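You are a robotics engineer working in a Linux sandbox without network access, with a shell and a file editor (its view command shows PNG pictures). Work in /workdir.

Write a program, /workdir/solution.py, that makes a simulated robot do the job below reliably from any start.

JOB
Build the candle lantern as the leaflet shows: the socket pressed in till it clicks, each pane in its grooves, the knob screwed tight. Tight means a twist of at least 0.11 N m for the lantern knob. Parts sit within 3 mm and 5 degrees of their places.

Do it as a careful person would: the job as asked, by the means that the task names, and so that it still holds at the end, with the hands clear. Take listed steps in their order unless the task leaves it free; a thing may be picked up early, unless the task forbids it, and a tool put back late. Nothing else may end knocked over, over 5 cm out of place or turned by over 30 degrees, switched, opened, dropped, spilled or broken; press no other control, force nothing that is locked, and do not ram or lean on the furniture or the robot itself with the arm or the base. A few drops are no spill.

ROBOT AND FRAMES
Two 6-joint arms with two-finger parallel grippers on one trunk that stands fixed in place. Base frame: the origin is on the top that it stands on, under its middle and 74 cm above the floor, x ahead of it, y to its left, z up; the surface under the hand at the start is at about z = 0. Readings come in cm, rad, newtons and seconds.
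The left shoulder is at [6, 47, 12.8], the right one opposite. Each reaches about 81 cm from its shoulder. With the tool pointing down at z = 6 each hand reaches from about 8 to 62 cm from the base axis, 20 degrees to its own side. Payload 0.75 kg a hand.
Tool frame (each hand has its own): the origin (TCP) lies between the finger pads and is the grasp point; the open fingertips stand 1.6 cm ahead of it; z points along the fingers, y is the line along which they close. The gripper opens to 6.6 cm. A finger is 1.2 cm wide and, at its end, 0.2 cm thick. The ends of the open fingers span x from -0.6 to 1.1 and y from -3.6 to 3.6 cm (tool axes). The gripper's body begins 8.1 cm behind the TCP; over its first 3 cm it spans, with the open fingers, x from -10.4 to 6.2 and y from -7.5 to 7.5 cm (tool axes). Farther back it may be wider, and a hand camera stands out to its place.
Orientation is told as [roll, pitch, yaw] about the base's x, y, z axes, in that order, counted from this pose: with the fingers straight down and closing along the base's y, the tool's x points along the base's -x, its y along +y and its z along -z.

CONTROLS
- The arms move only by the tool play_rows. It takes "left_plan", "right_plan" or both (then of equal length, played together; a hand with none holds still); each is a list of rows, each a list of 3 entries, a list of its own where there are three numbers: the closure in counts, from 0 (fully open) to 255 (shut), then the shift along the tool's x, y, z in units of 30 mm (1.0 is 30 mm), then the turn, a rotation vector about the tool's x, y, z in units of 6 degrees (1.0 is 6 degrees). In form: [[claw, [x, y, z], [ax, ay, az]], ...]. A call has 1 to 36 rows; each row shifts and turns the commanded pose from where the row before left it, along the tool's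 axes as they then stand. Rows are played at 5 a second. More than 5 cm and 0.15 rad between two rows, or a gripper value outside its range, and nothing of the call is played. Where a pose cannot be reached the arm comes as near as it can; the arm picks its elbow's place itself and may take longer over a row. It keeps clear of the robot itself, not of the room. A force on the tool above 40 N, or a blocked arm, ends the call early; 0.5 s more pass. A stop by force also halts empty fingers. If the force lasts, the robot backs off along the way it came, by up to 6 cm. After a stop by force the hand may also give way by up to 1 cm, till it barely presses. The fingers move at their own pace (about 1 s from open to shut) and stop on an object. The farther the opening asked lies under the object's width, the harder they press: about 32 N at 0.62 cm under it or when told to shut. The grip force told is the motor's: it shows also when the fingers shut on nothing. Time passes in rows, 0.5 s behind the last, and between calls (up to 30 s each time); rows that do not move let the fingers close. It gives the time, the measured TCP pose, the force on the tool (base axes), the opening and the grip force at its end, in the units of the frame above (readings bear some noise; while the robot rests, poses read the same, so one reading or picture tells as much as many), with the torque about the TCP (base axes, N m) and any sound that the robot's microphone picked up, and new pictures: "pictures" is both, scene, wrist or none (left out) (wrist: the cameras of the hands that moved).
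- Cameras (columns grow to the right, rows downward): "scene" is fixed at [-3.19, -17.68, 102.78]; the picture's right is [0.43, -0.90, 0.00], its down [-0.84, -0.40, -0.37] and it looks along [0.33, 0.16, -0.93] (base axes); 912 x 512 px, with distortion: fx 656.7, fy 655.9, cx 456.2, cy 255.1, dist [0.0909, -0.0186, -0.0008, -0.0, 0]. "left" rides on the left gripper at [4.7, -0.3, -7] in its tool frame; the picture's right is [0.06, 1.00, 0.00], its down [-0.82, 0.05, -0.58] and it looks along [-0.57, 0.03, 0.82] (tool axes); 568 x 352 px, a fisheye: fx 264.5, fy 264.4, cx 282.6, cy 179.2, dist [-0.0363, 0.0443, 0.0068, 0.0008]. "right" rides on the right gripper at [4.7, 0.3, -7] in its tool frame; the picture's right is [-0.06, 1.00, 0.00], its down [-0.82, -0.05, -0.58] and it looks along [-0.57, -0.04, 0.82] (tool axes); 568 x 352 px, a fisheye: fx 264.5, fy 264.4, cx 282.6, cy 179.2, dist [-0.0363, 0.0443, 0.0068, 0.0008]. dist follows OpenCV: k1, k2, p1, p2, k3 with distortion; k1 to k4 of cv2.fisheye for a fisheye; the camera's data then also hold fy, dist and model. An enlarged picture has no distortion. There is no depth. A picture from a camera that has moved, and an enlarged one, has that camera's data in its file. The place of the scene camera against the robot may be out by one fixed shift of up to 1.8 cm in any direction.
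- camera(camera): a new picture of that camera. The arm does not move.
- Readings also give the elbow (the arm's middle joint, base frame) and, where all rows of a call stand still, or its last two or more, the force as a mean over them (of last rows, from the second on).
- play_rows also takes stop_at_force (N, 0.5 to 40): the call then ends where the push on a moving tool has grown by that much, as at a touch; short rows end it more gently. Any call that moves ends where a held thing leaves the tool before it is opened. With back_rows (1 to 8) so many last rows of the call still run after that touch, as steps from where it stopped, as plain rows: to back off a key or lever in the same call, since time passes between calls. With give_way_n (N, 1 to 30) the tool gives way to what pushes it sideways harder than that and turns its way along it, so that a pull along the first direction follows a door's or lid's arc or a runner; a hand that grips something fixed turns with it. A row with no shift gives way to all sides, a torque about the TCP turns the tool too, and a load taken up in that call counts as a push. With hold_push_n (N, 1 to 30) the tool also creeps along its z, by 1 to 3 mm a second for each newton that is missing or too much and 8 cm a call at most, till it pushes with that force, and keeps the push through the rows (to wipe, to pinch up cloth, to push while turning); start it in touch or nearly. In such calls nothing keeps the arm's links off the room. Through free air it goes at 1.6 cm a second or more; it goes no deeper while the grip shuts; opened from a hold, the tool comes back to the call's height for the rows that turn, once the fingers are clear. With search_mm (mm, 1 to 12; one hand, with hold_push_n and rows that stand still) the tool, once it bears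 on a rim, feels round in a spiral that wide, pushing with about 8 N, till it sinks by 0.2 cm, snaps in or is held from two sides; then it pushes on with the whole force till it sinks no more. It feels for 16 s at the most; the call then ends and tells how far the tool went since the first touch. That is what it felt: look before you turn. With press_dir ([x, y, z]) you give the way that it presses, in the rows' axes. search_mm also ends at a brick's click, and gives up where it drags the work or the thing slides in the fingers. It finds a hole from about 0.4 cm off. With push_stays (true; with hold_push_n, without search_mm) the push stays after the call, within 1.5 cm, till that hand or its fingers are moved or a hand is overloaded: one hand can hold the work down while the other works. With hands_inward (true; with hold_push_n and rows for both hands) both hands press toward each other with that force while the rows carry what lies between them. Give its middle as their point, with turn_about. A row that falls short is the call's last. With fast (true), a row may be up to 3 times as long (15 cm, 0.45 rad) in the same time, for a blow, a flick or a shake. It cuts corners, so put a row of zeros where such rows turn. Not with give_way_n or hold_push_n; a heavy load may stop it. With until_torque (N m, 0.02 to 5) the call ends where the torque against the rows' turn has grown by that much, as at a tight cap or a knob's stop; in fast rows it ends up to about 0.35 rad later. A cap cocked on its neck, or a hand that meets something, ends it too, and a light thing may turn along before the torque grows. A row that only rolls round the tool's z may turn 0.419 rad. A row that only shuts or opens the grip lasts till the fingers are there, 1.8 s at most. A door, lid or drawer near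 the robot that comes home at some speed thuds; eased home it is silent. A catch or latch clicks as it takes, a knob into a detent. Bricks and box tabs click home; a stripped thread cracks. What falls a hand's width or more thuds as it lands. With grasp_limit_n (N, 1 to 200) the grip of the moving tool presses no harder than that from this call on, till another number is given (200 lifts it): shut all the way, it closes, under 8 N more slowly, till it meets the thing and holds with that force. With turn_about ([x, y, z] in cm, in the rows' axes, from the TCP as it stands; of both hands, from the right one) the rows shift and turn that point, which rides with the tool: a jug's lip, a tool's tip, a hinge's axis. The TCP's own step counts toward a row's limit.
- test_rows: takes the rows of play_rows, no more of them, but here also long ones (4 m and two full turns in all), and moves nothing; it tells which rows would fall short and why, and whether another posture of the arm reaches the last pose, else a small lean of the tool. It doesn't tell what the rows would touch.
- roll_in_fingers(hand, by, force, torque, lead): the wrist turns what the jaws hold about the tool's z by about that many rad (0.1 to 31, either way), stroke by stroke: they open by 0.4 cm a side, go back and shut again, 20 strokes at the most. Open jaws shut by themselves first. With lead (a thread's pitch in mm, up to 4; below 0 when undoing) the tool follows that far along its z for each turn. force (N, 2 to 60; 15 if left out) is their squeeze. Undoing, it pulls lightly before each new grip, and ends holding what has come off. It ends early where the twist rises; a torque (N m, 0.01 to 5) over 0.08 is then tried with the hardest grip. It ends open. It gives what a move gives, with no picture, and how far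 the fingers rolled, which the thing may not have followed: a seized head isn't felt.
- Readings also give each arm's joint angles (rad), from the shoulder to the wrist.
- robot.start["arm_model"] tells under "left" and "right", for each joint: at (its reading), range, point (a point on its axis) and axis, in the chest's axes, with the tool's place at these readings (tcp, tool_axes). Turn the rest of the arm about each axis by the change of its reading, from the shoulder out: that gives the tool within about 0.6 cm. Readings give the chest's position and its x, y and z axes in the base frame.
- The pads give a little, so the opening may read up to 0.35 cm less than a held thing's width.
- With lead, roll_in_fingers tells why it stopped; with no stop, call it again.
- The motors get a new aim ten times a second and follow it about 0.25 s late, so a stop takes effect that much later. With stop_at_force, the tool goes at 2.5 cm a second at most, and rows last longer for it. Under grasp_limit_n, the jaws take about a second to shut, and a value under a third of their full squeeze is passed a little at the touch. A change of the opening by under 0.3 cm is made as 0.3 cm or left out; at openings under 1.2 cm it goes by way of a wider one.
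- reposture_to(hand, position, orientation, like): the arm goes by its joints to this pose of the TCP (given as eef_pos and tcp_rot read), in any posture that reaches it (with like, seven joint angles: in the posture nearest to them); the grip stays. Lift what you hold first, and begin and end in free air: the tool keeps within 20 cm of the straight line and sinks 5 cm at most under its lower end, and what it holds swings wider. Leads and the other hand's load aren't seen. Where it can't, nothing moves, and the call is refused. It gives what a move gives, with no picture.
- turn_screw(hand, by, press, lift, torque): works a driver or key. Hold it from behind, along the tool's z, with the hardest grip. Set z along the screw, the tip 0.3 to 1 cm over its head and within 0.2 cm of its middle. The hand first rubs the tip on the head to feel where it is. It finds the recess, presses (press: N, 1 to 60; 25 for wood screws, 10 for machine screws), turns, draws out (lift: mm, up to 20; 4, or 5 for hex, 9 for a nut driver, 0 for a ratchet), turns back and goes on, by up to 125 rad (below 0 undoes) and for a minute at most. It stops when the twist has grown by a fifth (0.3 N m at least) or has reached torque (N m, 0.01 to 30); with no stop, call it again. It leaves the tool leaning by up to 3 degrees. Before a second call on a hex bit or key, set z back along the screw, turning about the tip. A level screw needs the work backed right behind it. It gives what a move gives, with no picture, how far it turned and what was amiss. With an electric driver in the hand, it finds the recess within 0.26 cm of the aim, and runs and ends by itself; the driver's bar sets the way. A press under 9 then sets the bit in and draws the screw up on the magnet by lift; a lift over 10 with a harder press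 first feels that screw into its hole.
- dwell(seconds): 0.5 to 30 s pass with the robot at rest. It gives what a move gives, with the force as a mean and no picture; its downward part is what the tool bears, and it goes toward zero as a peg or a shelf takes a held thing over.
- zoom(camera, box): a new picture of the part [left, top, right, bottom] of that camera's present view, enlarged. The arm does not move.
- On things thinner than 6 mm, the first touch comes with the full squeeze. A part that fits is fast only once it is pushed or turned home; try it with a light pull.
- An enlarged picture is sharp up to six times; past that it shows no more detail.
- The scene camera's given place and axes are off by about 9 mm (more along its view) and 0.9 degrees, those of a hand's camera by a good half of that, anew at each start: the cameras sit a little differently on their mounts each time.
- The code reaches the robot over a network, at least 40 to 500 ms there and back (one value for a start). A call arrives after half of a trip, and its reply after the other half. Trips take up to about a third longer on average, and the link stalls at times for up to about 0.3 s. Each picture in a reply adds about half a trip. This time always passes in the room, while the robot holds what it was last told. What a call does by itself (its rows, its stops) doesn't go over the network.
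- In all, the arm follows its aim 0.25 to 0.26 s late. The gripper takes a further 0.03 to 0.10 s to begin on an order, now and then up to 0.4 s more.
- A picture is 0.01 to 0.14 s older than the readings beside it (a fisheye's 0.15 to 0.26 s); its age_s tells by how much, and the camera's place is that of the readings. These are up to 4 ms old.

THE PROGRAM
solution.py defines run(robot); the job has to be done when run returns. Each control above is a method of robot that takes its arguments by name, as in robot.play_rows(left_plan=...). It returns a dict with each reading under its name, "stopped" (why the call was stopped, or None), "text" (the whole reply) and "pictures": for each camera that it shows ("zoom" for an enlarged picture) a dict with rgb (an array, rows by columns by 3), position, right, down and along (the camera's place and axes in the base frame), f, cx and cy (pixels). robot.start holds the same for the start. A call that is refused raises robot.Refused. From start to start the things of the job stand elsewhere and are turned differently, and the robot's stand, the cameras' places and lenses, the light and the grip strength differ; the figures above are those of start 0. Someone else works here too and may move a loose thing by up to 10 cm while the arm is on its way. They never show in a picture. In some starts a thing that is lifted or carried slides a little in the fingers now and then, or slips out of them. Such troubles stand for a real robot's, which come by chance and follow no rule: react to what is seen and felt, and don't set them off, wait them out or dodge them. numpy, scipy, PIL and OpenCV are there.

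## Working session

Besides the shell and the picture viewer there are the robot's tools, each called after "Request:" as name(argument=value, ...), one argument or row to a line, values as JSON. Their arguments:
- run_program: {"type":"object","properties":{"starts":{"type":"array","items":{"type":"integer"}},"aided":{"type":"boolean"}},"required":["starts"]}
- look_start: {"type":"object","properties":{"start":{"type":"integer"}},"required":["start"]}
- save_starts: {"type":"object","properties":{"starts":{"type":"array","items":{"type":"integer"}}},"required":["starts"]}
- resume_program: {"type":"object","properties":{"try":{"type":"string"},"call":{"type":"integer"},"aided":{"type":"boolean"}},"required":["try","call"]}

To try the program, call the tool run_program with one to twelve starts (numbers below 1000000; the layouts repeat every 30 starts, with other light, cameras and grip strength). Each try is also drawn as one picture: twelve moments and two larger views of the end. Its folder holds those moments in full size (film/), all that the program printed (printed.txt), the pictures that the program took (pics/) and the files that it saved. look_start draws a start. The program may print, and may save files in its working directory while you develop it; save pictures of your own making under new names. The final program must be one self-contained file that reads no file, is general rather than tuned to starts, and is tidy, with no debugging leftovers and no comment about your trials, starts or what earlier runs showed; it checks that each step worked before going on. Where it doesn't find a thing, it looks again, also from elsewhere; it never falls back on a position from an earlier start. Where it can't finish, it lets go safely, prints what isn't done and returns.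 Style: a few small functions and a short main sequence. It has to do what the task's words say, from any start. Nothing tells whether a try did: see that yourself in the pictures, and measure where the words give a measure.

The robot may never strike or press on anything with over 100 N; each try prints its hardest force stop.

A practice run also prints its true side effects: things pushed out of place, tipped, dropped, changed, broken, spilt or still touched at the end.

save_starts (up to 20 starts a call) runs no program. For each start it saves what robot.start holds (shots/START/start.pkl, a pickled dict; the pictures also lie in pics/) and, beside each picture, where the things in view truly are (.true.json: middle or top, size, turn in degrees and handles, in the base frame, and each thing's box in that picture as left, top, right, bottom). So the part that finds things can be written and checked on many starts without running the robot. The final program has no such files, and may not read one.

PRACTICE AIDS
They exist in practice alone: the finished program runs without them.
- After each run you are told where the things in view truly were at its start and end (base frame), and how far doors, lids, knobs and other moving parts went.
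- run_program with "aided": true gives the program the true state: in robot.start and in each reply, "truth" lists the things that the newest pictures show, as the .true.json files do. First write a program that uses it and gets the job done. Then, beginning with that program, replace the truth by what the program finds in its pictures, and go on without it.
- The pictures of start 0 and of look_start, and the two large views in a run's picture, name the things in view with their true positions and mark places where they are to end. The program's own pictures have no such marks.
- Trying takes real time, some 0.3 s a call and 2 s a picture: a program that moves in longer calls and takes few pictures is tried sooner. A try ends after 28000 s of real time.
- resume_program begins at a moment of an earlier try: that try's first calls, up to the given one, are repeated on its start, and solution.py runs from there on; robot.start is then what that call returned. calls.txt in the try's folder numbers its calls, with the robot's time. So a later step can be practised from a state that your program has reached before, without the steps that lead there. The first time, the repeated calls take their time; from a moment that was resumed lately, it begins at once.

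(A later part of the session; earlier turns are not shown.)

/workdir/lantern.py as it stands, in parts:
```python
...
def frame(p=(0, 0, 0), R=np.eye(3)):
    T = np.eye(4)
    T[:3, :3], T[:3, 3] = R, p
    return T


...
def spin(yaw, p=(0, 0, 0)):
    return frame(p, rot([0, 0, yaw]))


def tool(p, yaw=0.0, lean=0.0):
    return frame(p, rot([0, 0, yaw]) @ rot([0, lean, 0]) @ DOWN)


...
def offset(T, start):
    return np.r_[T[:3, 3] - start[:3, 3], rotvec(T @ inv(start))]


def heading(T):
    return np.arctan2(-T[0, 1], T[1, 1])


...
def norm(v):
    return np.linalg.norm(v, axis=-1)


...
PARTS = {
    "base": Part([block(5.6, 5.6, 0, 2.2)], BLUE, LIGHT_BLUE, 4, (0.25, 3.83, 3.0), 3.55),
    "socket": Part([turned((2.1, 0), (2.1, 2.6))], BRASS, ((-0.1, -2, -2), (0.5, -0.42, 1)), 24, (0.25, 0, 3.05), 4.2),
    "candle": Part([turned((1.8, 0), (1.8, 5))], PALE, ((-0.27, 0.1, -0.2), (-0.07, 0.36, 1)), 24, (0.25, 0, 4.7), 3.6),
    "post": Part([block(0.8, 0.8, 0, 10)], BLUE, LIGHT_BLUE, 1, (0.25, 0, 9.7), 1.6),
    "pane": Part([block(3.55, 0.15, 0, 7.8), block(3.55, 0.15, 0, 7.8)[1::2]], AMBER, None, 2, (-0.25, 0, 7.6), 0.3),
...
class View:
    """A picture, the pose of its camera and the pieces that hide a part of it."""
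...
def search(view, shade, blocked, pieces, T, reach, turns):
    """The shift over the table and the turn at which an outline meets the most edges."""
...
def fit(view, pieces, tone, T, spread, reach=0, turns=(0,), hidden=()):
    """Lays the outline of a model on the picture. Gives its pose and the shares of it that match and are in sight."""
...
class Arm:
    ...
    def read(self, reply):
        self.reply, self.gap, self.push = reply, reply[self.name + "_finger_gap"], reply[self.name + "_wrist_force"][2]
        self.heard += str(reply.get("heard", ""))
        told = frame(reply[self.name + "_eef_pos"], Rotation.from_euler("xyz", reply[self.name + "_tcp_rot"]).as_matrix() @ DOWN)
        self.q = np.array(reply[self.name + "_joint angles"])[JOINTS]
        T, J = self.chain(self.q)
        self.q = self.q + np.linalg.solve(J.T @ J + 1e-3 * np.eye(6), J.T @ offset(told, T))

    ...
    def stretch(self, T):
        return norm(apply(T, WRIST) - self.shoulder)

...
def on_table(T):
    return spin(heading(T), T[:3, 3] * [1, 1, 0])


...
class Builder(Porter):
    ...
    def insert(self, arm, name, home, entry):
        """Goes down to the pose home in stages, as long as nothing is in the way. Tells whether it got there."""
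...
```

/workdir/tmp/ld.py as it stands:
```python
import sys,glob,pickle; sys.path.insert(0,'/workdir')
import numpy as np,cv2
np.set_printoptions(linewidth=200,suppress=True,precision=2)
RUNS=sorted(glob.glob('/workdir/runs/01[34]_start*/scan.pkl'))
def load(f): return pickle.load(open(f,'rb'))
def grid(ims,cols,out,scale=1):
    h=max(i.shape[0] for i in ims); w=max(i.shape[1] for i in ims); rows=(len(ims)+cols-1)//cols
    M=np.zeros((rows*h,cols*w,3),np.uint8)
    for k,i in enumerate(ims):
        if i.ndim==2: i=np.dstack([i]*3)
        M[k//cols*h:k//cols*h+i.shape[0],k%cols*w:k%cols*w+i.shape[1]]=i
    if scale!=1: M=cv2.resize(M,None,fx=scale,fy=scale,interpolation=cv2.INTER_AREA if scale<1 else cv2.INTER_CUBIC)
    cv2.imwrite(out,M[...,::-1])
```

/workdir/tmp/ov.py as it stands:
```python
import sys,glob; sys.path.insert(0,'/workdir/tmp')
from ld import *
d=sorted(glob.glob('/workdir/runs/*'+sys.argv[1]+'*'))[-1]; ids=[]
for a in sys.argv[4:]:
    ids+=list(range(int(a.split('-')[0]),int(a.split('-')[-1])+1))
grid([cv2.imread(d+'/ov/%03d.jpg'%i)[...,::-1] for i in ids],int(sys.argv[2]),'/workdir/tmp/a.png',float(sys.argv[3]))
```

```bash
cd /workdir && python tmp/ov.py 048_start98 2 1.0 11 12; grep -h "RACK panes" runs/04[058]*/log.txt | cut -c1-130
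```

```text
 49  118 RACK panes was [33.33 17.54] now [33.8  17.03] -0.1 0.43 0.30 0.31 0.37 0.17 0.20 0.44 0.28 0.33
 49  112 RACK panes was [32.8  23.33] now [33.5  22.46] 1.1 0.44 0.30 0.36 0.22 0.18 0.22 0.41 0.27 0.35
 49  121 RACK panes was [33.53 26.41] now [33.45 26.54] 0.8 0.42 0.28 0.33 0.39 0.29 0.37 0.41 0.30 0.35
 49  117 RACK panes was [38.49 16.75] now [38.58 16.99] 0.2 0.40 0.29 0.35 0.32 0.24 0.32 0.44 0.31 0.32
 51  113 RACK panes was [34.94 22.04] now [34.09 22.2 ] 0.4 0.40 0.29 0.35 0.42 0.28 0.34 0.17 0.16 0.17
 49  124 RACK panes was [38.49 27.01] now [38.61 27.33] -0.8 0.37 0.31 0.35 0.27 0.33 0.25 0.46 0.31 0.35
 51  114 RACK panes was [38.92 16.8 ] now [38.79 17.07] -0.8 0.38 0.28 0.31 0.41 0.28 0.31 0.41 0.28 0.25
 49  116 RACK panes was [39.73 28.11] now [39.28 27.49] 2.2 0.46 0.29 0.34 0.44 0.30 0.28 0.43 0.20 0.32
 49  114 RACK panes was [39.4  27.25] now [39.11 27.01] 0.8 0.42 0.28 0.35 0.40 0.24 0.35 0.40 0.29 0.37
 49  119 RACK panes was [39.1  21.84] now [38.98 21.96] 0.1 0.45 0.28 0.37 0.44 0.28 0.37 0.42 0.31 0.37
 49  110 RACK panes was [38.99 32.22] now [38.83 31.89] 0.6 0.46 0.30 0.33 0.43 0.33 0.34 0.47 0.34 0.34
 49  113 RACK panes was [38.92 26.82] now [38.8  26.44] 0.1 0.38 0.31 0.32 0.38 0.29 0.34 0.37 0.24 0.36
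 49  109 RACK panes was [33.66 11.43] now [33.73 12.25] -0.9 0.48 0.32 0.35 0.30 0.25 0.31 0.47 0.33 0.35
 49  110 RACK panes was [38.52 26.87] now [38.47 27.28] 0.3 0.43 0.34 0.34 0.24 0.25 0.36 0.45 0.32 0.37
 49  108 RACK panes was [38.99 26.91] now [38.94 26.55] 0.3 0.47 0.30 0.33 0.47 0.22 0.33 0.47 0.30 0.33
 49  111 RACK panes was [38.45 21.57] now [38.57 21.95] -0.8 0.45 0.29 0.37 0.39 0.31 0.36 0.47 0.29 0.36
 51  115 RACK panes was [34.   11.78] now [33.8  12.01] 0.3 0.44 0.31 0.35 0.46 0.31 0.34 0.21 0.32 0.25
 49  112 RACK panes was [38.84 27.24] now [38.78 27.57] 0.1 0.40 0.29 0.37 0.38 0.31 0.37 0.43 0.30 0.35
 50  122 RACK panes was [39.25 11.27] now [38.44 11.86] 1.7 0.44 0.31 0.37 0.46 0.28 0.35 0.20 0.16 0.26
 49  125 RACK panes was [33.39 22.6 ] now [33.76 22.2 ] -0.1 0.41 0.29 0.34 0.33 0.21 0.23 0.44 0.23 0.39
 49  108 RACK panes was [33.67 27.07] now [33.75 27.48] -0.3 0.47 0.32 0.38 0.42 0.30 0.29 0.46 0.32 0.37
 49  114 RACK panes was [33.91 11.18] now [33.73 12.06] -0.2 0.39 0.27 0.32 0.41 0.27 0.31 0.38 0.24 0.32
 49  113 RACK panes was [39.11 22.3 ] now [39.13 22.02] 0.3 0.43 0.33 0.35 0.49 0.34 0.35 0.53 0.34 0.34
 49  123 RACK panes was [33.78 21.79] now [33.75 22.15] 0.8 0.51 0.30 0.37 0.48 0.30 0.35 0.50 0.29 0.38
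 49  112 RACK panes was [38.6   6.16] now [38.89  7.05] -1.6 0.34 0.27 0.33 0.25 0.25 0.26 0.37 0.29 0.31
 49  118 RACK panes was [33.6  11.02] now [33.6  11.02] -0.2 0.39 0.30 0.31 0.24 0.22 0.31 0.41 0.29 0.30
```

View /workdir/tmp/a.png

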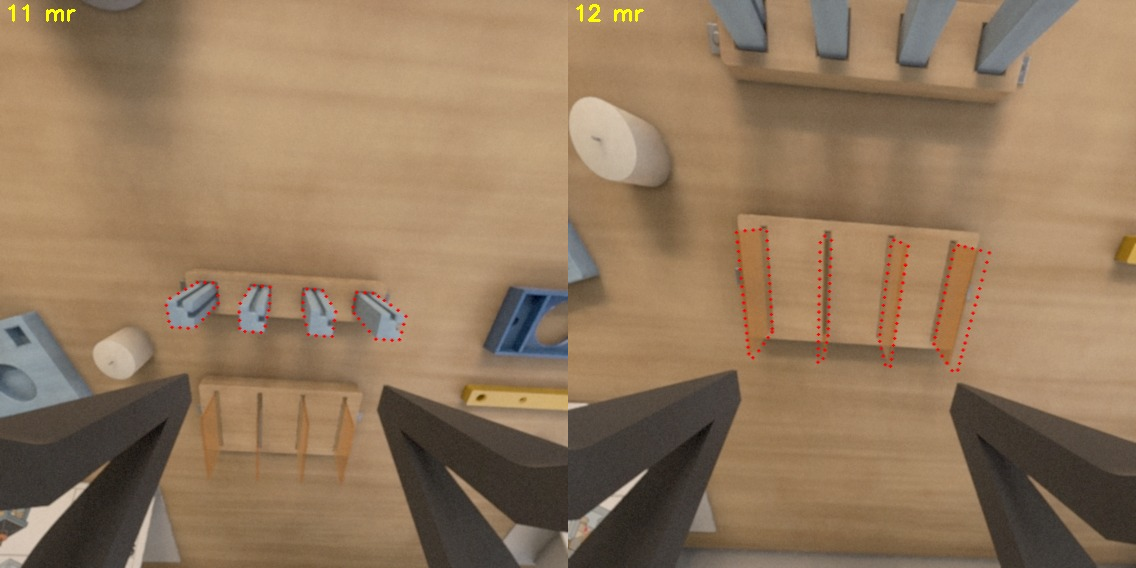

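```bash
cd /workdir && awk '/PICK pane 2/{f=1} f' runs/048_start97/log.txt | grep -v "SAVED\|lean left\| free \|TROUBLE" | cut -c1-150 | grep -v "push left\|leans post" | head -95
```

```text
307  609 PICK pane 2 left [38.95  9.35  0.5 ]
310  617 fit#67 measure pane 2 p [39.07  9.28 -0.04] d [ 0.12 -0.07 -0.54] [-1.09 -0.32  1.54] match 0.68 seen 1.00 f 723
310  617 fit#68 measure pane 2 p [38.89  9.33  0.25] d [-0.18  0.05 -0.25] [-1.29  0.09  1.48] match 0.69 seen 1.00 f 723
313  623  land left n 2 miss 0.004 dz -0.02
315  626  grip left 0.19 31.9 [38.7   9.4   7.85]
318  633 fit#69 inspect pane 2 p [ 0.07 -0.02 -0.01] d [ 0.07 -0.02 -0.01] [-0.45  0.08 -0.53] match 0.88 seen 0.69 f 517
319  633 fit#70 sight  p [ 6.9  20.51 -0.25] d [ 0.09 -0.02  0.03] [ 0.09 -0.18 -0.03] match 0.89 seen 0.92 f 464
320  637  land left n 1 miss 0.159 dz -0.10
321  637 fit#71 sight  p [ 6.85 20.54 -0.29] d [ 0.02  0.06 -0.02] [ 0.05 -0.01  0.04] match 0.95 seen 0.86 f 514
326  648  land left n 5 miss 0.066 dz -0.03
327  649  sink dz 0.11 F [1.0, -0.7, 1.5] turn [-0.06 -0.38 -0.75] tq [-0.01 -0.03  0.04]
333  659 DEPTH -0.07 off 0.05
338  665 fit#72 sight  p [ 6.97 20.56 -0.26] d [0.12 0.03 0.04] [ 0.09 -0.17 -0.04] match 0.83 seen 1.00 f 621
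338  665 LEANS +0.00,+0.00 +0.11,-0.03 -0.01,+0.03 -0.00,-0.01
338  665 PICK pane 3 left [38.82  4.75  0.5 ]
341  669 fit#77 measure pane 3 p [38.84  4.58  0.22] d [ 0.01 -0.17 -0.28] [-1.66  0.3   1.5 ] match 0.72 seen 1.00 f 706
341  669 fit#78 measure pane 3 p [38.85  4.6   0.22] d [ 0.01  0.02 -0.28] [-1.12  0.2   1.67] match 0.64 seen 1.00 f 706
344  675  land left n 2 miss 0.104 dz -0.08
346  678  grip left 0.19 32.5 [38.66  4.59  7.83]
350  688 fit#79 inspect pane 3 p [ 0.05 -0.   -0.07] d [ 0.05 -0.   -0.07] [-0.07  0.06 -0.18] match 0.90 seen 0.68 f 517
351  688 fit#80 sight  p [ 6.59 20.47 -0.29] d [-0.31 -0.05 -0.03] [-0.18  0.4   0.01] match 0.77 seen 0.93 f 471
352  693  land left n 1 miss 0.179 dz -0.07
353  693 fit#81 sight  p [ 6.81 20.54 -0.29] d [0.07 0.01 0.02] [-0.06  0.02  0.02] match 0.77 seen 0.88 f 522
362  712  land left n 9 miss 0.074 dz -0.06
363  713  sink dz 0.50 F [-0.3, -3.2, 13.8] turn [-14.02  -9.12   1.82] tq [-0.03  0.42  0.04]
363  713 MISSED 8.60 off 0.42
367  718 fit#82 inspect pane 3 p [-0.07  0.   -0.  ] d [-0.07  0.   -0.  ] [ 0.    3.38 -0.07] match 0.88 seen 0.68 f 514
368  718 fit#83 sight  p [ 6.71 20.69 -0.33] d [-0.11  0.12 -0.04] [ 0.1   0.12 -0.02] match 0.81 seen 0.94 f 472
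369  722  land left n 1 miss 0.010 dz -0.13
370  722 fit#84 sight  p [ 6.81 20.61 -0.33] d [ 0.05 -0.05  0.02] [-0.02 -0.02  0.02] match 0.83 seen 0.89 f 513
380  743  land left n 10 miss 0.268 dz 0.06
381  744  sink dz 0.52 F [0.6, -1.2, 13.3] turn [-16.9  -13.08   0.54] tq [0.01 0.4  0.01]
381  744 MISSED 8.62 off 0.55
385  749 fit#85 inspect pane 3 p [-0.07  0.    0.01] d [-0.07  0.    0.01] [ 0.03  3.23 -0.03] match 0.91 seen 0.68 f 501
386  749 fit#86 sight  p [ 6.72 20.72 -0.4 ] d [-0.08  0.11 -0.08] [ 0.08 -0.05  0.06] match 0.72 seen 0.96 f 450
387  753  land left n 1 miss 0.155 dz 0.23
388  753 fit#87 sight  p [ 6.79 20.62 -0.37] d [ 0.08 -0.07  0.04] [-0.05 -0.02  0.04] match 0.81 seen 0.91 f 510
393  764  land left n 5 miss 0.059 dz 0.10
394  765  sink dz 0.42 F [0.7, 0.3, 12.4] turn [-12.28 -12.    -1.63] tq [ 0.05 -0.29  0.07]
394  765 MISSED 8.52 off 0.40
398  770 fit#88 inspect pane 3 p [ 0.07 -0.   -0.05] d [ 0.07 -0.   -0.05] [-0.08 -3.49  0.03] match 0.84 seen 0.69 f 498
399  770 fit#89 sight  p [ 6.69 20.72 -0.46] d [-0.09  0.08 -0.1 ] [ 0.04 -0.03 -0.11] match 0.78 seen 0.99 f 445
400  774  land left n 1 miss 0.105 dz -0.12
401  774 fit#90 sight  p [ 6.79 20.55 -0.34] d [ 0.11 -0.15  0.12] [-0.1   0.02  0.03] match 0.82 seen 0.89 f 512
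405  782  land left n 4 miss 0.033 dz -0.07
406  784  sink dz 0.08 F [0.3, -0.6, 1.2] turn [-0.23  0.24 -1.57] tq [ 0.01  0.03 -0.02]
412  793 DEPTH 0.01 off 0.06
417  799 fit#91 sight  p [ 6.83 20.46 -0.27] d [ 0.03 -0.12  0.06] [-0.07  0.09 -0.13] match 0.77 seen 1.00 f 621
417  799 LEANS -0.01,+0.00 +0.01,-0.04 +0.00,+0.00 -0.00,-0.00
417  799 PICK pane 4 left [38.69  0.15  0.5 ]
420  807 fit#96 measure pane 4 p [39.2  -0.69  0.24] d [ 0.5  -0.85 -0.26] [-1.91 -1.72  1.72] match 0.60 seen 1.00 f 750
420  807 fit#97 measure pane 4 p [39.34 -0.71  0.16] d [ 0.14 -0.02 -0.34] [-1.82 -2.55  2.11] match 0.64 seen 1.00 f 750
426  819  land left n 5 miss 0.049 dz -0.00
429  823  grip left 0.22 32.3 [38.87 -0.47  7.57]
432  830 fit#98 inspect pane 4 p [0.27 0.07 0.71] d [0.27 0.07 0.71] [ 0.25  2.07 -0.42] match 0.73 seen 0.70 f 513
433  830 fit#99 sight  p [ 7.06 20.37  0.03] d [ 0.19 -0.12  0.3 ] [-0.14 -0.24 -0.1 ] match 0.77 seen 1.00 f 400
434  834  land left n 1 miss 0.140 dz -0.39
435  834 fit#100 sight  p [ 6.9  20.37  0.01] d [-0.07 -0.05 -0.02] [ 0.04 -0.07 -0.06] match 0.78 seen 0.69 f 466
437  838  land left n 2 miss 0.048 dz 0.04
438  840  sink dz 0.04 F [0.4, 0.3, 1.7] turn [ 1.61 -0.57  6.5 ] tq [ 0.02 -0.02  0.03]
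439  841 MISSED 7.81 off 0.34
443  847 fit#101 inspect pane 4 p [ 0.03 -0.03 -0.45] d [ 0.03 -0.03 -0.45] [-0.15 -0.26  0.13] match 0.85 seen 0.71 f 549
444  847 fit#102 sight  p [ 6.94 20.4   0.06] d [0.05 0.03 0.05] [-0.12 -0.03  0.13] match 0.80 seen 0.86 f 422
445  851  land left n 1 miss 0.076 dz -0.36
446  851 fit#103 sight  p [ 6.9  20.44  0.04] d [-0.03 -0.   -0.01] [ 0.02  0.02 -0.03] match 0.74 seen 0.71 f 454
452  864  land left n 6 miss 0.034 dz -0.19
453  865  sink dz 0.28 F [1.0, 0.2, 1.5] turn [-0.41 -2.17  1.63] tq [ 0.   -0.02 -0.05]
454  867 MISSED 8.07 off 0.64
458  872 fit#104 inspect pane 4 p [-0.07 -0.03 -0.51] d [-0.07 -0.03 -0.51] [-0.23 -0.33  0.31] match 0.95 seen 0.72 f 534
459  872 fit#105 sight  p [ 6.97 20.44  0.08] d [0.06 0.01 0.04] [ 0.05 -0.08  0.08] match 0.79 seen 0.93 f 411
460  876  land left n 1 miss 0.051 dz -0.31
461  876 fit#106 sight  p [ 6.87 20.43  0.07] d [-0.06  0.   -0.02] [-0.01  0.04 -0.02] match 0.75 seen 0.73 f 442
464  883  land left n 3 miss 0.027 dz -0.04
465  884  sink dz 0.33 F [0.1, 0.3, 10.0] turn [ -0.87 -14.13   2.81] tq [0.01 0.28 0.04]
465  884 MISSED 8.43 off 0.29
469  889 fit#107 inspect pane 4 p [-0.04  0.    0.02] d [-0.04  0.    0.02] [0.01 0.67 0.03] match 0.94 seen 0.70 f 517
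470  889 fit#108 sight  p [ 6.9  20.45  0.07] d [ 0.01 -0.    0.  ] [0.04 0.05 0.02] match 0.83 seen 0.94 f 402
471  894  land left n 1 miss 0.165 dz -0.54
472  894 fit#109 sight  p [ 6.9  20.43  0.04] d [-0.02 -0.01 -0.04] [ 0.06 -0.11 -0.04] match 0.83 seen 0.70 f 428
476  902  land left n 4 miss 0.063 dz 0.07
477  904  sink dz 0.32 F [-0.1, -0.2, 10.9] turn [  7.02 -13.08  -2.98] tq [-0.04  0.34 -0.01]
477  904 MISSED 8.42 off 0.39
481  909 fit#110 inspect pane 4 p [-0.02 -0.03 -0.46] d [-0.02 -0.03 -0.46] [-0.15 -0.44  0.22] match 0.81 seen 0.70 f 517
482  909 fit#111 sight  p [ 6.87 20.39  0.13] d [ 0.01 -0.03  0.09] [-0.09  0.03 -0.03] match 0.83 seen 0.93 f 397
483  913  land left n 1 miss 0.183 dz -0.31
484  913 fit#112 sight  p [ 6.89 20.45  0.05] d [ 0.    0.03 -0.07] [ 0.09 -0.06  0.01] match 0.76 seen 0.71 f 421
486  918  land left n 2 miss 0.036 dz -0.03
487  919  sink dz 0.46 F [0.6, -1.7, 10.8] turn [  7.01 -11.2   -0.7 ] tq [0.01 0.35 0.03]
487  919 MISSED 8.56 off 0.31
491  924 fit#113 inspect pane 4 p [-0.11 -0.02 -0.16] d [-0.11 -0.02 -0.16] [-0.09  1.13  0.26] match 0.69 seen 0.70 f 501
492  924 fit#114 sight  p [ 6.89 20.43  0.06] d [0.02 0.   0.01] [-0.07 -0.05  0.1 ] match 0.82 seen 1.00 f 377
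493  929  land left n 1 miss 0.245 dz -0.20
494  929 fit#115 sight  p [ 6.83 20.44  0.07] d [-0.05 -0.01  0.01] [ 0.09 -0.   -0.05] match 0.80 seen 0.72 f 422
495  931  land left n 1 miss 0.050 dz 0.10
496  933  sink dz 0.49 F [0.9, -1.6, 12.2] turn [  0.04 -20.78  -1.82] tq [0.04 0.33 0.06]
```

```bash
cd /workdir && python tmp/ov.py 048_start97 4 0.62 97 98 101 104 107 110 109 81
```

```text
(no output)
```

View /workdir/tmp/a.png

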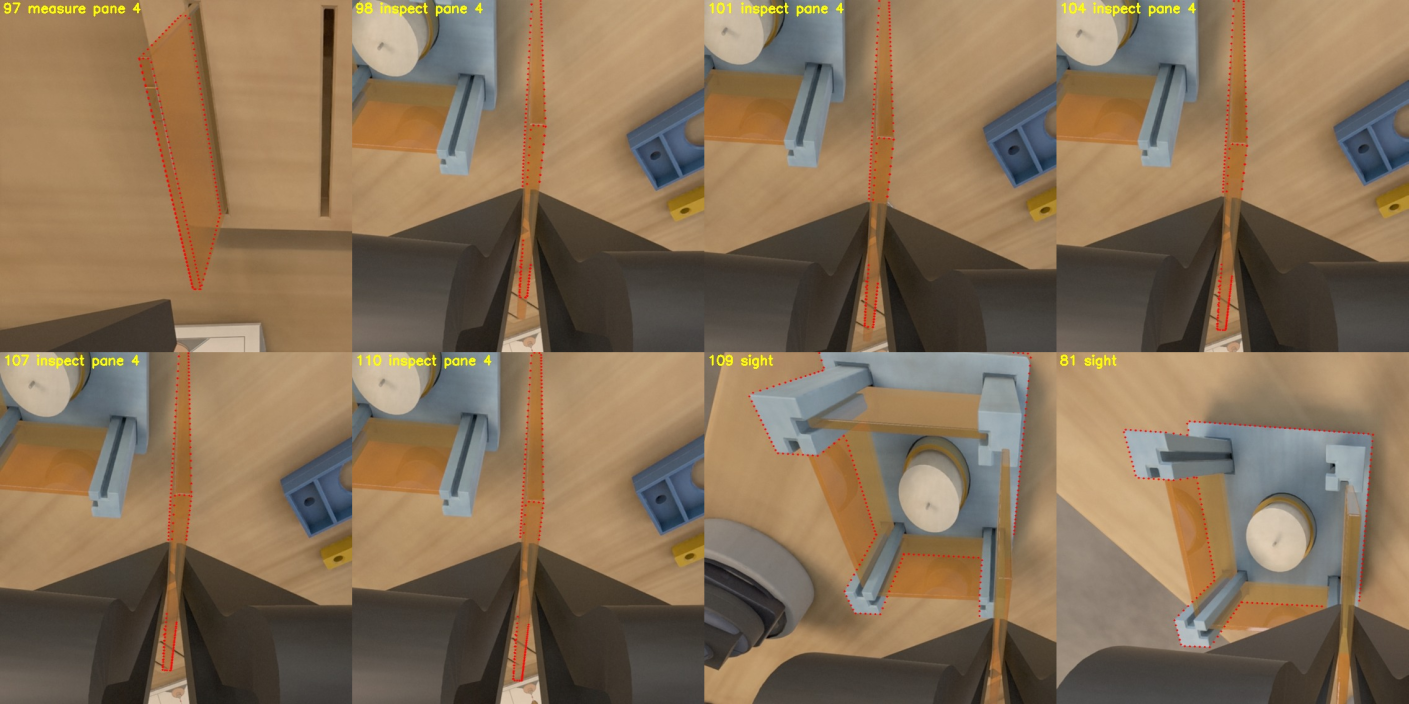

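```bash
cd /workdir
for r in 95 96; do awk '/PICK post 2/{f=1} /PICK post 3/{f=0} f' runs/048_start$r/log.txt | grep -v "SAVED\|lean left\| free \|TROUBLE\|push left" | cut -c1-150; done; grep -B7 "MISSED" runs/048_start92/log.txt | cut -c1-150; python - <<'E'
import json,glob,collections,numpy as np,pickle,lantern as m
c=collections.defaultdict(list)
for d in glob.glob('shots/*'):
    s=int(d.split('/')[1]); P=[]
    for f in glob.glob(d+'/**/*.true.json',recursive=True):
        j=json.load(open(f)); j=j if isinstance(j,list) else j.get('things',j)
        P+=[tuple(t['middle'][:2]) for t in j if 'pane' in t['name']]
    if P: c[min(P,key=lambda p:p[1])].append(s)
for k in sorted(c): print(k,sorted(c[k]))
t=pickle.load(open('runs/048_start97/state_pane4.pkl','rb')); a=t.left
print(a.points.round(1), [m.norm(a.points[i+1]-a.points[i]).round(2) for i in range(5)])
for x in (38.5,39,39.5,40,41):
  G=m.tool((x,0,11.5)); q=a.ik(G,a.ik(m.tool((35,5,11.5)),a.q)); print(x,'%.1f'%a.stretch(G),q)
E
```

```text
171  349 PICK post 2 left [26.28 24.67  0.5 ]
174  352 fit#35 measure post 2 p [26.28 24.76  0.42] d [ 0.01  0.09 -0.08] [-0.04 -0.38 -0.62] match 0.93 seen 1.00 f 912
174  352 fit#36 measure post 2 p [26.29 24.77  0.41] d [ 0.    0.   -0.09] [-0.03 -0.37 -0.58] match 0.93 seen 1.00 f 912
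178  360  land left n 3 miss 0.058 dz 0.05
180  363  grip left 1.52 26.9 [26.45 24.7  10.08]
183  371 fit#37 inspect post 2 p [0.09 0.   0.07] d [0.09 0.   0.07] [-0.43 -0.22  0.18] match 0.88 seen 0.69 f 786
184  371 fit#38 sight  p [12.78 17.89 -0.11] d [-0.15  0.19  0.09] [-0.32  0.01  0.18] match 0.91 seen 0.83 f 437
185  374  land left n 1 miss 0.119 dz 0.12
186  374 fit#39 sight  p [12.85 18.   -0.13] d [ 0.06  0.03 -0.02] [ 0.03 -0.02 -0.08] match 0.95 seen 0.62 f 477
187  377  land left n 1 miss 0.040 dz -0.08
188  378  sink dz 0.47 F [-0.9, 1.4, 13.2] turn [3.33 1.68 0.88] tq [-0.21 -0.05  0.04]
188  378 MISSED 0.97 off 0.25
192  384 fit#40 inspect post 2 p [ 0.02 -0.01 -0.02] d [ 0.02 -0.01 -0.02] [-0.63 -0.35 -0.05] match 0.91 seen 0.68 f 798
193  384 fit#41 sight  p [12.8  17.97 -0.15] d [-0.05 -0.04 -0.02] [-0.09 -0.03  0.07] match 0.90 seen 0.85 f 440
194  388  land left n 1 miss 0.072 dz 0.03
195  388 fit#42 sight  p [12.85 17.97 -0.12] d [ 0.06 -0.01  0.02] [ 0.03 -0.02 -0.06] match 0.96 seen 0.62 f 470
199  397  land left n 4 miss 0.064 dz 0.01
200  398  sink dz 0.46 F [-1.8, 1.2, 15.7] turn [4.46 2.67 2.59] tq [-0.26 -0.05 -0.02]
200  398 MISSED 0.96 off 0.22
204  404 fit#43 inspect post 2 p [ 0.   -0.01 -0.01] d [ 0.   -0.01 -0.01] [-0.42 -0.33 -0.04] match 0.90 seen 0.67 f 800
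205  404 fit#44 sight  p [12.8  17.97 -0.12] d [-0.04  0.    0.  ] [-0.05  0.03 -0.09] match 0.89 seen 0.84 f 432
206  408  land left n 1 miss 0.171 dz 0.08
207  408 fit#45 sight  p [12.89 18.04 -0.22] d [ 0.08  0.06 -0.1 ] [ 0.02 -0.06 -0.04] match 0.95 seen 0.70 f 474
210  415  land left n 3 miss 0.047 dz 0.08
211  416  sink dz -0.04 F [-0.3, -1.0, 2.0] turn [4.12 2.41 7.38] tq [ 0.   -0.   -0.02]
212  418 DEPTH -0.07 off 0.23
176  420 PICK post 2 left [20.77 24.84  0.5 ]
180  434 fit#35 measure post 2 p [20.82 24.86  0.46] d [ 0.05  0.02 -0.04] [-0.   -0.46 -0.65] match 0.89 seen 1.00 f 884
180  434 fit#36 measure post 2 p [20.82 24.86  0.44] d [ 0.    0.   -0.06] [ 0.01 -0.44 -0.58] match 0.92 seen 1.00 f 884
182  439  land left n 1 miss 0.095 dz 0.23
185  443  grip left 1.52 32.9 [21.09 24.89 10.42]
189  455 fit#37 inspect post 2 p [0.03 0.   0.06] d [0.03 0.   0.06] [ 0.17 -0.02  0.55] match 0.94 seen 0.66 f 797
190  455 fit#38 sight  p [ 8.19 19.83  0.01] d [ 0.29 -0.18  0.01] [-0.22  0.03 -0.07] match 0.93 seen 0.69 f 444
191  459  land left n 1 miss 0.024 dz 0.03
192  459 fit#39 sight  p [ 8.12 19.91 -0.04] d [-0.08  0.03 -0.05] [ 0.    0.01 -0.01] match 0.98 seen 0.41 f 470
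197  471  land left n 5 miss 0.058 dz -0.10
198  472  sink dz 0.49 F [-2.3, 0.0, 16.4] turn [ -7.31 -16.88   1.34] tq [0.07 0.18 0.04]
198  472 MISSED 0.99 off 0.39
202  479 fit#40 inspect post 2 p [-0.06  0.02 -0.03] d [-0.06  0.02 -0.03] [ 0.77  3.31 -0.55] match 0.93 seen 0.70 f 801
203  479 fit#41 sight  p [ 8.19 19.86 -0.02] d [ 0.06 -0.04  0.02] [0.   0.01 0.03] match 0.94 seen 0.66 f 437
204  484  land left n 1 miss 0.171 dz -0.04
205  484 fit#42 sight  p [ 8.09 19.87 -0.07] d [-0.11  0.02 -0.06] [-0.01  0.01 -0.01] match 0.96 seen 0.38 f 462
207  489  land left n 2 miss 0.012 dz -0.19
208  490  sink dz 0.23 F [-0.3, -1.3, 3.1] turn [-1.81 -0.01  2.32] tq [ 0.03 -0.03  0.05]
209  492 DEPTH -0.11 off 0.15
311  666 fit#77 inspect pane 3 p [ 0.11  0.   -0.27] d [ 0.11  0.   -0.27] [-0.08  0.25 -0.33] match 0.74 seen 0.68 f 454
312  666 fit#78 sight  p [ 1.24 21.49  0.04] d [-0.21  0.01  0.02] [-0.08  0.15 -0.07] match 0.88 seen 0.77 f 407
312  666  lean left [ 0.2   0.45 -0.68]
313  671  land left n 1 miss 0.181 dz 0.00
314  671 fit#79 sight  p [ 1.29 21.55  0.01] d [ 0.    0.03 -0.03] [0.03 0.02 0.  ] match 0.78 seen 0.85 f 458
314  671  lean left [ 0.17  0.42 -0.63]
317  678  land left n 3 miss 0.109 dz 0.20
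317  678 MISSED 9.40 off 0.11Traceback (most recent call last):
  File "<stdin>", line 7, in <module>
KeyError: 'middle'
```

```bash
cd /workdir && python tmp/lay2.py 2>/dev/null | cut -c1-60 | head -5; cat tmp/lay2.py | head -20; python - <<'E'
import numpy as np,pickle,lantern as m
np.set_printoptions(precision=2,suppress=True,linewidth=200)
t=pickle.load(open('runs/048_start97/state_pane4.pkl','rb')); a=t.left
print([m.norm(a.points[i+1]-a.points[i]).round(2) for i in range(5)])
for x in (35,37,38.5,39,39.5,40,41,42):
  G=m.tool((x,0,11.5)); q=a.ik(G,a.ik(m.tool((35,5,11.5)),a.q)); print(x,'%.1f'%a.stretch(G),q)
E
```

```text
['lantern base', 'candle socket', 'votive candle', 'crown fr
 0  18.2,  2.6| 30.5, -2.6| 35.5,  5.1| 23.9,-26.3| 24.3,-43
 1  48.2,-49.8| 23.7, -6.0| 39.0, -6.4| 32.9,-21.3| 21.4,-59
 2  13.4,-10.7| 21.2,  9.3| 14.3, 15.8| 26.3,-31.1| 24.2,-52
 3  30.7,-12.0| 24.0,  4.3| 33.2, 38.6| 11.5,-14.1| 24.4,-38
import json,pickle,numpy as np,cv2
N=['lantern base','candle socket','votive candle','crown frame','lantern roof','copper cowl','lantern knob','lantern leaflet','grooved post','amber pane','wick bridge']
print(N)
others=set()
for s in range(30):
    th={}
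    for c in ['scene','left','right']:
        for t in json.load(open(f'shots/{s}/pics/000_{c}.true.json'))['things']:
            th[(t['name'],tuple(t['centre']))]=t
            others.add((t['name'],tuple(t['size'])))
    st=pickle.load(open(f'shots/{s}/start.pkl','rb'))
    o=[]
    for n in N:
        l=sorted([t for k,t in th.items() if k[0]==n],key=lambda t:t['centre'][1])
        o.append('%5.1f,%5.1f'%tuple(l[0]['centre'][:2]) if l else '     -     ')
    print('%2d'%s,'|'.join(o),np.round(st['pictures']['scene']['position']).astype(int))
print(sorted(others))
[np.float64(4.8), np.float64(30.59), np.float64(20.0), np.float64(10.0), np.float64(10.47)]
35 58.3 [ 1.04  0.78  0.73 -0.05  1.63  1.02]
37 59.3 [ 1.    0.86  0.58 -0.05  1.7   0.99]
38.5 60.1 [ 0.98  0.96  0.41 -0.05  1.79  0.97]
39 60.4 [ 0.97  1.01  0.29 -0.05  1.84  0.96]
39.5 60.7 None
40 60.9 None
41 61.5 None
42 62.1 None
```

```bash
cd /workdir && python tmp/lay2.py 2>/dev/null | sed -n 2,31p | awk -F'|' '{print substr($1,1,2), $9, $10}' | awk '{k=$0; sub(/^ *[0-9]+ /,"",k); a[k]=a[k]" "$1} END{for(k in a) print k": "a[k]}' | sort; grep -A14 "PICK pane 4" runs/034_start67/log.txt | cut -c1-140 | head -5; grep -h "MISSED\|DEPTH" runs/04[058]*/log.txt | wc -l; python - <<'E'
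import glob,re,collections
c=collections.defaultdict(lambda:[0,0])
for d in sorted(glob.glob('/workdir/runs/04[58]*')):
    nm=''
    for l in open(d+'/log.txt'):
        w=l.split()
        if len(w)<3: continue
        if w[2]=='PICK': nm=w[3]+(w[4] if w[4].isdigit() else '')
        if w[2]=='DEPTH': c[nm][0]+=1
        if w[2]=='MISSED': c[nm][1]+=1
print(dict(c))
E
```

```text
 20.5,  5.1  33.5,  5.0:  4 8 22 25 29
 20.5, 10.1  33.5, 10.0:  9
 20.5, 15.1  33.5, 15.0:  2 6 12 15
 20.5, 20.1  33.5, 20.0:  3 10 13
 20.5, 25.1  33.5, 25.0:  11
 25.5,  0.1  38.5,  0.0:  7
 25.5,  5.1  38.5,  5.0:  1
 25.5, 10.1  38.5, 10.0:  14 17 21
 25.5, 15.1  38.5, 15.0:  5 20 28
 25.5, 20.1  38.5, 20.0:  0 16 18 19 24 26 27
 25.5, 25.1  38.5, 25.0:  23
443  782 PICK pane 4 left [39.39  0.72  0.5 ]
446  790 fit#77 measure pane 4 p [40.12 -1.   -0.7 ] d [ 0.73 -1.73 -1.2 ] [ 0.19 -0.5   1.04] match 0.77 seen 0.68 f 749 (568, 568)
448  793  land left n 1 miss 0.088 dz 0.03
449  795  push left miss [-0.01 -0.07 -0.09] F [0.3, -1.1, 1.6]
450  796  grip left 0.2 32.4 [40.55 -0.52  6.67]
370
{'socket': [17, 0], 'candle': [17, 3], 'post1': [17, 0], 'post2': [17, 3], 'post3': [17, 0], 'post4': [17, 0], 'pane1': [17, 1], 'pane2': [17, 0], 'pane3': [17, 4], 'pane4': [16, 10], 'crown': [16, 0], 'roof': [16, 0], 'cowl': [15, 0], 'knob': [15, 0]}
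```

```bash
cd /workdir && cat > tmp/rk.py <<'E'
import sys; sys.path.insert(0,'/workdir')
import lantern as m, numpy as np, pickle, glob, cv2, re
np.set_printoptions(precision=2,suppress=True,linewidth=200)
def load(f):
    who,nm,call,pic,png,cam,hid,pieces,tone,T,spread,a,k,G=pickle.load(open(f,'rb'))
    pic=dict(pic,rgb=cv2.imdecode(png,1)); return m.View(pic,cam,hid),T,G
def cases():
    for d in sorted(glob.glob('/workdir/runs/04[058]*')):
        L=open(d+'/log.txt').read().split('\n')
        i=[k for k,l in enumerate(L) if 'RACK panes' in l]
        if not i: continue
        i=i[0]; n=int(re.search(r'fit#(\d+)',L[i+1])[1]); was=np.array(re.search(r'was \[(.*?)\]',L[i])[1].split(),float)
        v,T,G=load(d+'/ov/%03d.pkl'%n); P=load(d+'/ov/%03d.pkl'%(n-1))[2]
        yield d[14:],v,m.spin(m.heading(T),np.r_[was,0]),m.on_table(P)@m.frame((13,0,0))
def run(view,was,tone,spread,pieces):
    guesses=[was@m.frame((x,y,0)) for x in (0,-3,3) for y in (0,-4.6,4.6)]
    fits=[m.fit(view,pieces,tone,T,spread,2.3,(-0.1,0,0.1)) for T in guesses]
    def weakest(T): return min(np.prod(m.fit(view,[p],tone,T,[0.3,0.3,0.3,0.05,0.01,0.02],0.6)[1:]) for p in pieces)
    sc=[(f[1]*f[2],weakest(f[0])) for f in fits]
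    return fits,sc
if __name__=='__main__':
  for name,v,was,truth in cases():
    o=name
    for tone,spread in ((m.RED,[1,1,1,.05,.05,.1]),(m.RED,[1,1,.3,.01,.01,.05]),(m.AMBER,[1,1,.3,.01,.01,.05])):
        fits,sc=run(v,was,tone,spread,m.PARTS['panes'].pieces)
        e=[m.norm(m.offset(f[0],truth)[:2]) for f in fits]; k=int(np.argmax([sum(s) for s in sc]))
        bad=[sum(s) for s,x in zip(sc,e) if x>2]
        o+=' | e %.1f m %.2f w %.2f bad %.2f'%(e[k],*sc[k],max(bad))
    print(o,flush=True)
E
time python tmp/rk.py
```

```text
040_start69 | e 0.4 m 0.44 w 0.67 bad 0.31 | e 0.3 m 0.35 w 0.71 bad 0.31 | e 0.2 m 0.38 w 0.62 bad 0.33
040_start72 | e 0.3 m 0.41 w 0.69 bad 0.36 | e 0.3 m 0.43 w 0.58 bad 0.31 | e 0.4 m 0.41 w 0.65 bad 0.32
040_start73 | e 0.3 m 0.40 w 0.59 bad 0.37 | e 0.3 m 0.42 w 0.68 bad 0.38 | e 0.3 m 0.42 w 0.75 bad 0.35
040_start74 | e 0.3 m 0.38 w 0.63 bad 0.34 | e 0.2 m 0.47 w 0.57 bad 0.33 | e 0.2 m 0.43 w 0.46 bad 0.31
040_start75 | e 0.5 m 0.39 w 0.76 bad 0.42 | e 0.5 m 0.43 w 0.63 bad 0.47 | e 1.1 m 0.21 w 0.81 bad 0.35
040_start76 | e 0.3 m 0.45 w 0.60 bad 0.35 | e 0.2 m 0.38 w 0.66 bad 0.33 | e 0.3 m 0.48 w 0.70 bad 0.34
040_start77 | e 0.5 m 0.45 w 0.70 bad 0.34 | e 0.4 m 0.42 w 0.66 bad 0.34 | e 0.5 m 0.42 w 0.51 bad 0.32
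040_start79 | e 0.9 m 0.46 w 0.70 bad 0.33 | e 0.8 m 0.48 w 0.55 bad 0.34 | e 0.8 m 0.48 w 0.62 bad 0.36
045_start78 | e 0.6 m 0.42 w 0.62 bad 0.38 | e 0.2 m 0.41 w 0.64 bad 0.32 | e 0.2 m 0.42 w 0.75 bad 0.34
045_start80 | e 0.6 m 0.41 w 0.68 bad 0.44 | e 0.0 m 0.42 w 0.57 bad 0.46 | e 0.0 m 0.39 w 0.73 bad 0.36
045_start83 | e 0.5 m 0.46 w 0.74 bad 0.35 | e 0.5 m 0.44 w 0.69 bad 0.37 | e 0.4 m 0.38 w 0.79 bad 0.37
045_start84 | e 0.2 m 0.38 w 0.65 bad 0.52 | e 0.2 m 0.37 w 0.60 bad 0.51 | e 0.3 m 0.37 w 0.63 bad 0.51
045_start85 | e 0.3 m 0.50 w 0.64 bad 0.36 | e 0.3 m 0.49 w 0.56 bad 0.34 | e 0.3 m 0.44 w 0.47 bad 0.36
045_start86 | e 0.6 m 0.38 w 0.65 bad 0.39 | e 0.6 m 0.41 w 0.70 bad 0.38 | e 0.2 m 0.44 w 0.46 bad 0.34
045_start87 | e 0.4 m 0.48 w 0.80 bad 0.37 | e 0.4 m 0.43 w 0.74 bad 0.33 | e 0.1 m 0.40 w 0.42 bad 0.36
045_start88 | e 0.3 m 0.47 w 0.76 bad 0.42 | e 0.3 m 0.45 w 0.76 bad 0.48 | e 0.4 m 0.44 w 0.34 bad 0.35
048_start89 | e 0.4 m 0.46 w 0.64 bad 0.35 | e 0.3 m 0.46 w 0.68 bad 0.31 | e 0.3 m 0.42 w 0.74 bad 0.34
048_start90 | e 0.2 m 0.42 w 0.64 bad 0.40 | e 0.1 m 0.44 w 0.50 bad 0.36 | e 0.1 m 0.41 w 0.74 bad 0.35
048_start91 | e 0.7 m 0.46 w 0.76 bad 0.37 | e 0.4 m 0.41 w 0.76 bad 0.36 | e 0.7 m 0.43 w 0.74 bad 0.38
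048_start92 | e 0.3 m 0.45 w 0.50 bad 0.38 | e 0.2 m 0.39 w 0.79 bad 0.36 | e 0.3 m 0.45 w 0.45 bad 0.36
048_start93 | e 0.2 m 0.47 w 0.59 bad 0.40 | e 0.2 m 0.44 w 0.60 bad 0.38 | e 0.3 m 0.46 w 0.70 bad 0.33
048_start94 | e 0.3 m 0.40 w 0.71 bad 0.33 | e 0.3 m 0.42 w 0.70 bad 0.32 | e 0.3 m 0.42 w 0.67 bad 0.31
048_start95 | e 0.5 m 0.52 w 0.72 bad 0.36 | e 0.5 m 0.52 w 0.68 bad 0.36 | e 0.2 m 0.45 w 0.71 bad 0.32
048_start96 | e 0.6 m 0.52 w 0.72 bad 0.38 | e 0.6 m 0.51 w 0.68 bad 0.38 | e 0.6 m 0.48 w 0.80 bad 0.35
048_start97 | e 0.3 m 0.36 w 0.60 bad 0.35 | e 0.3 m 0.33 w 0.63 bad 0.28 | e 0.3 m 0.35 w 0.56 bad 0.28
048_start98 | e 0.2 m 0.29 w 0.72 bad 0.32 | e 0.1 m 0.25 w 0.62 bad 0.34 | e 0.4 m 0.42 w 0.47 bad 0.29
real	1m10.270s
user	1m7.784s
sys	0m2.562s
```

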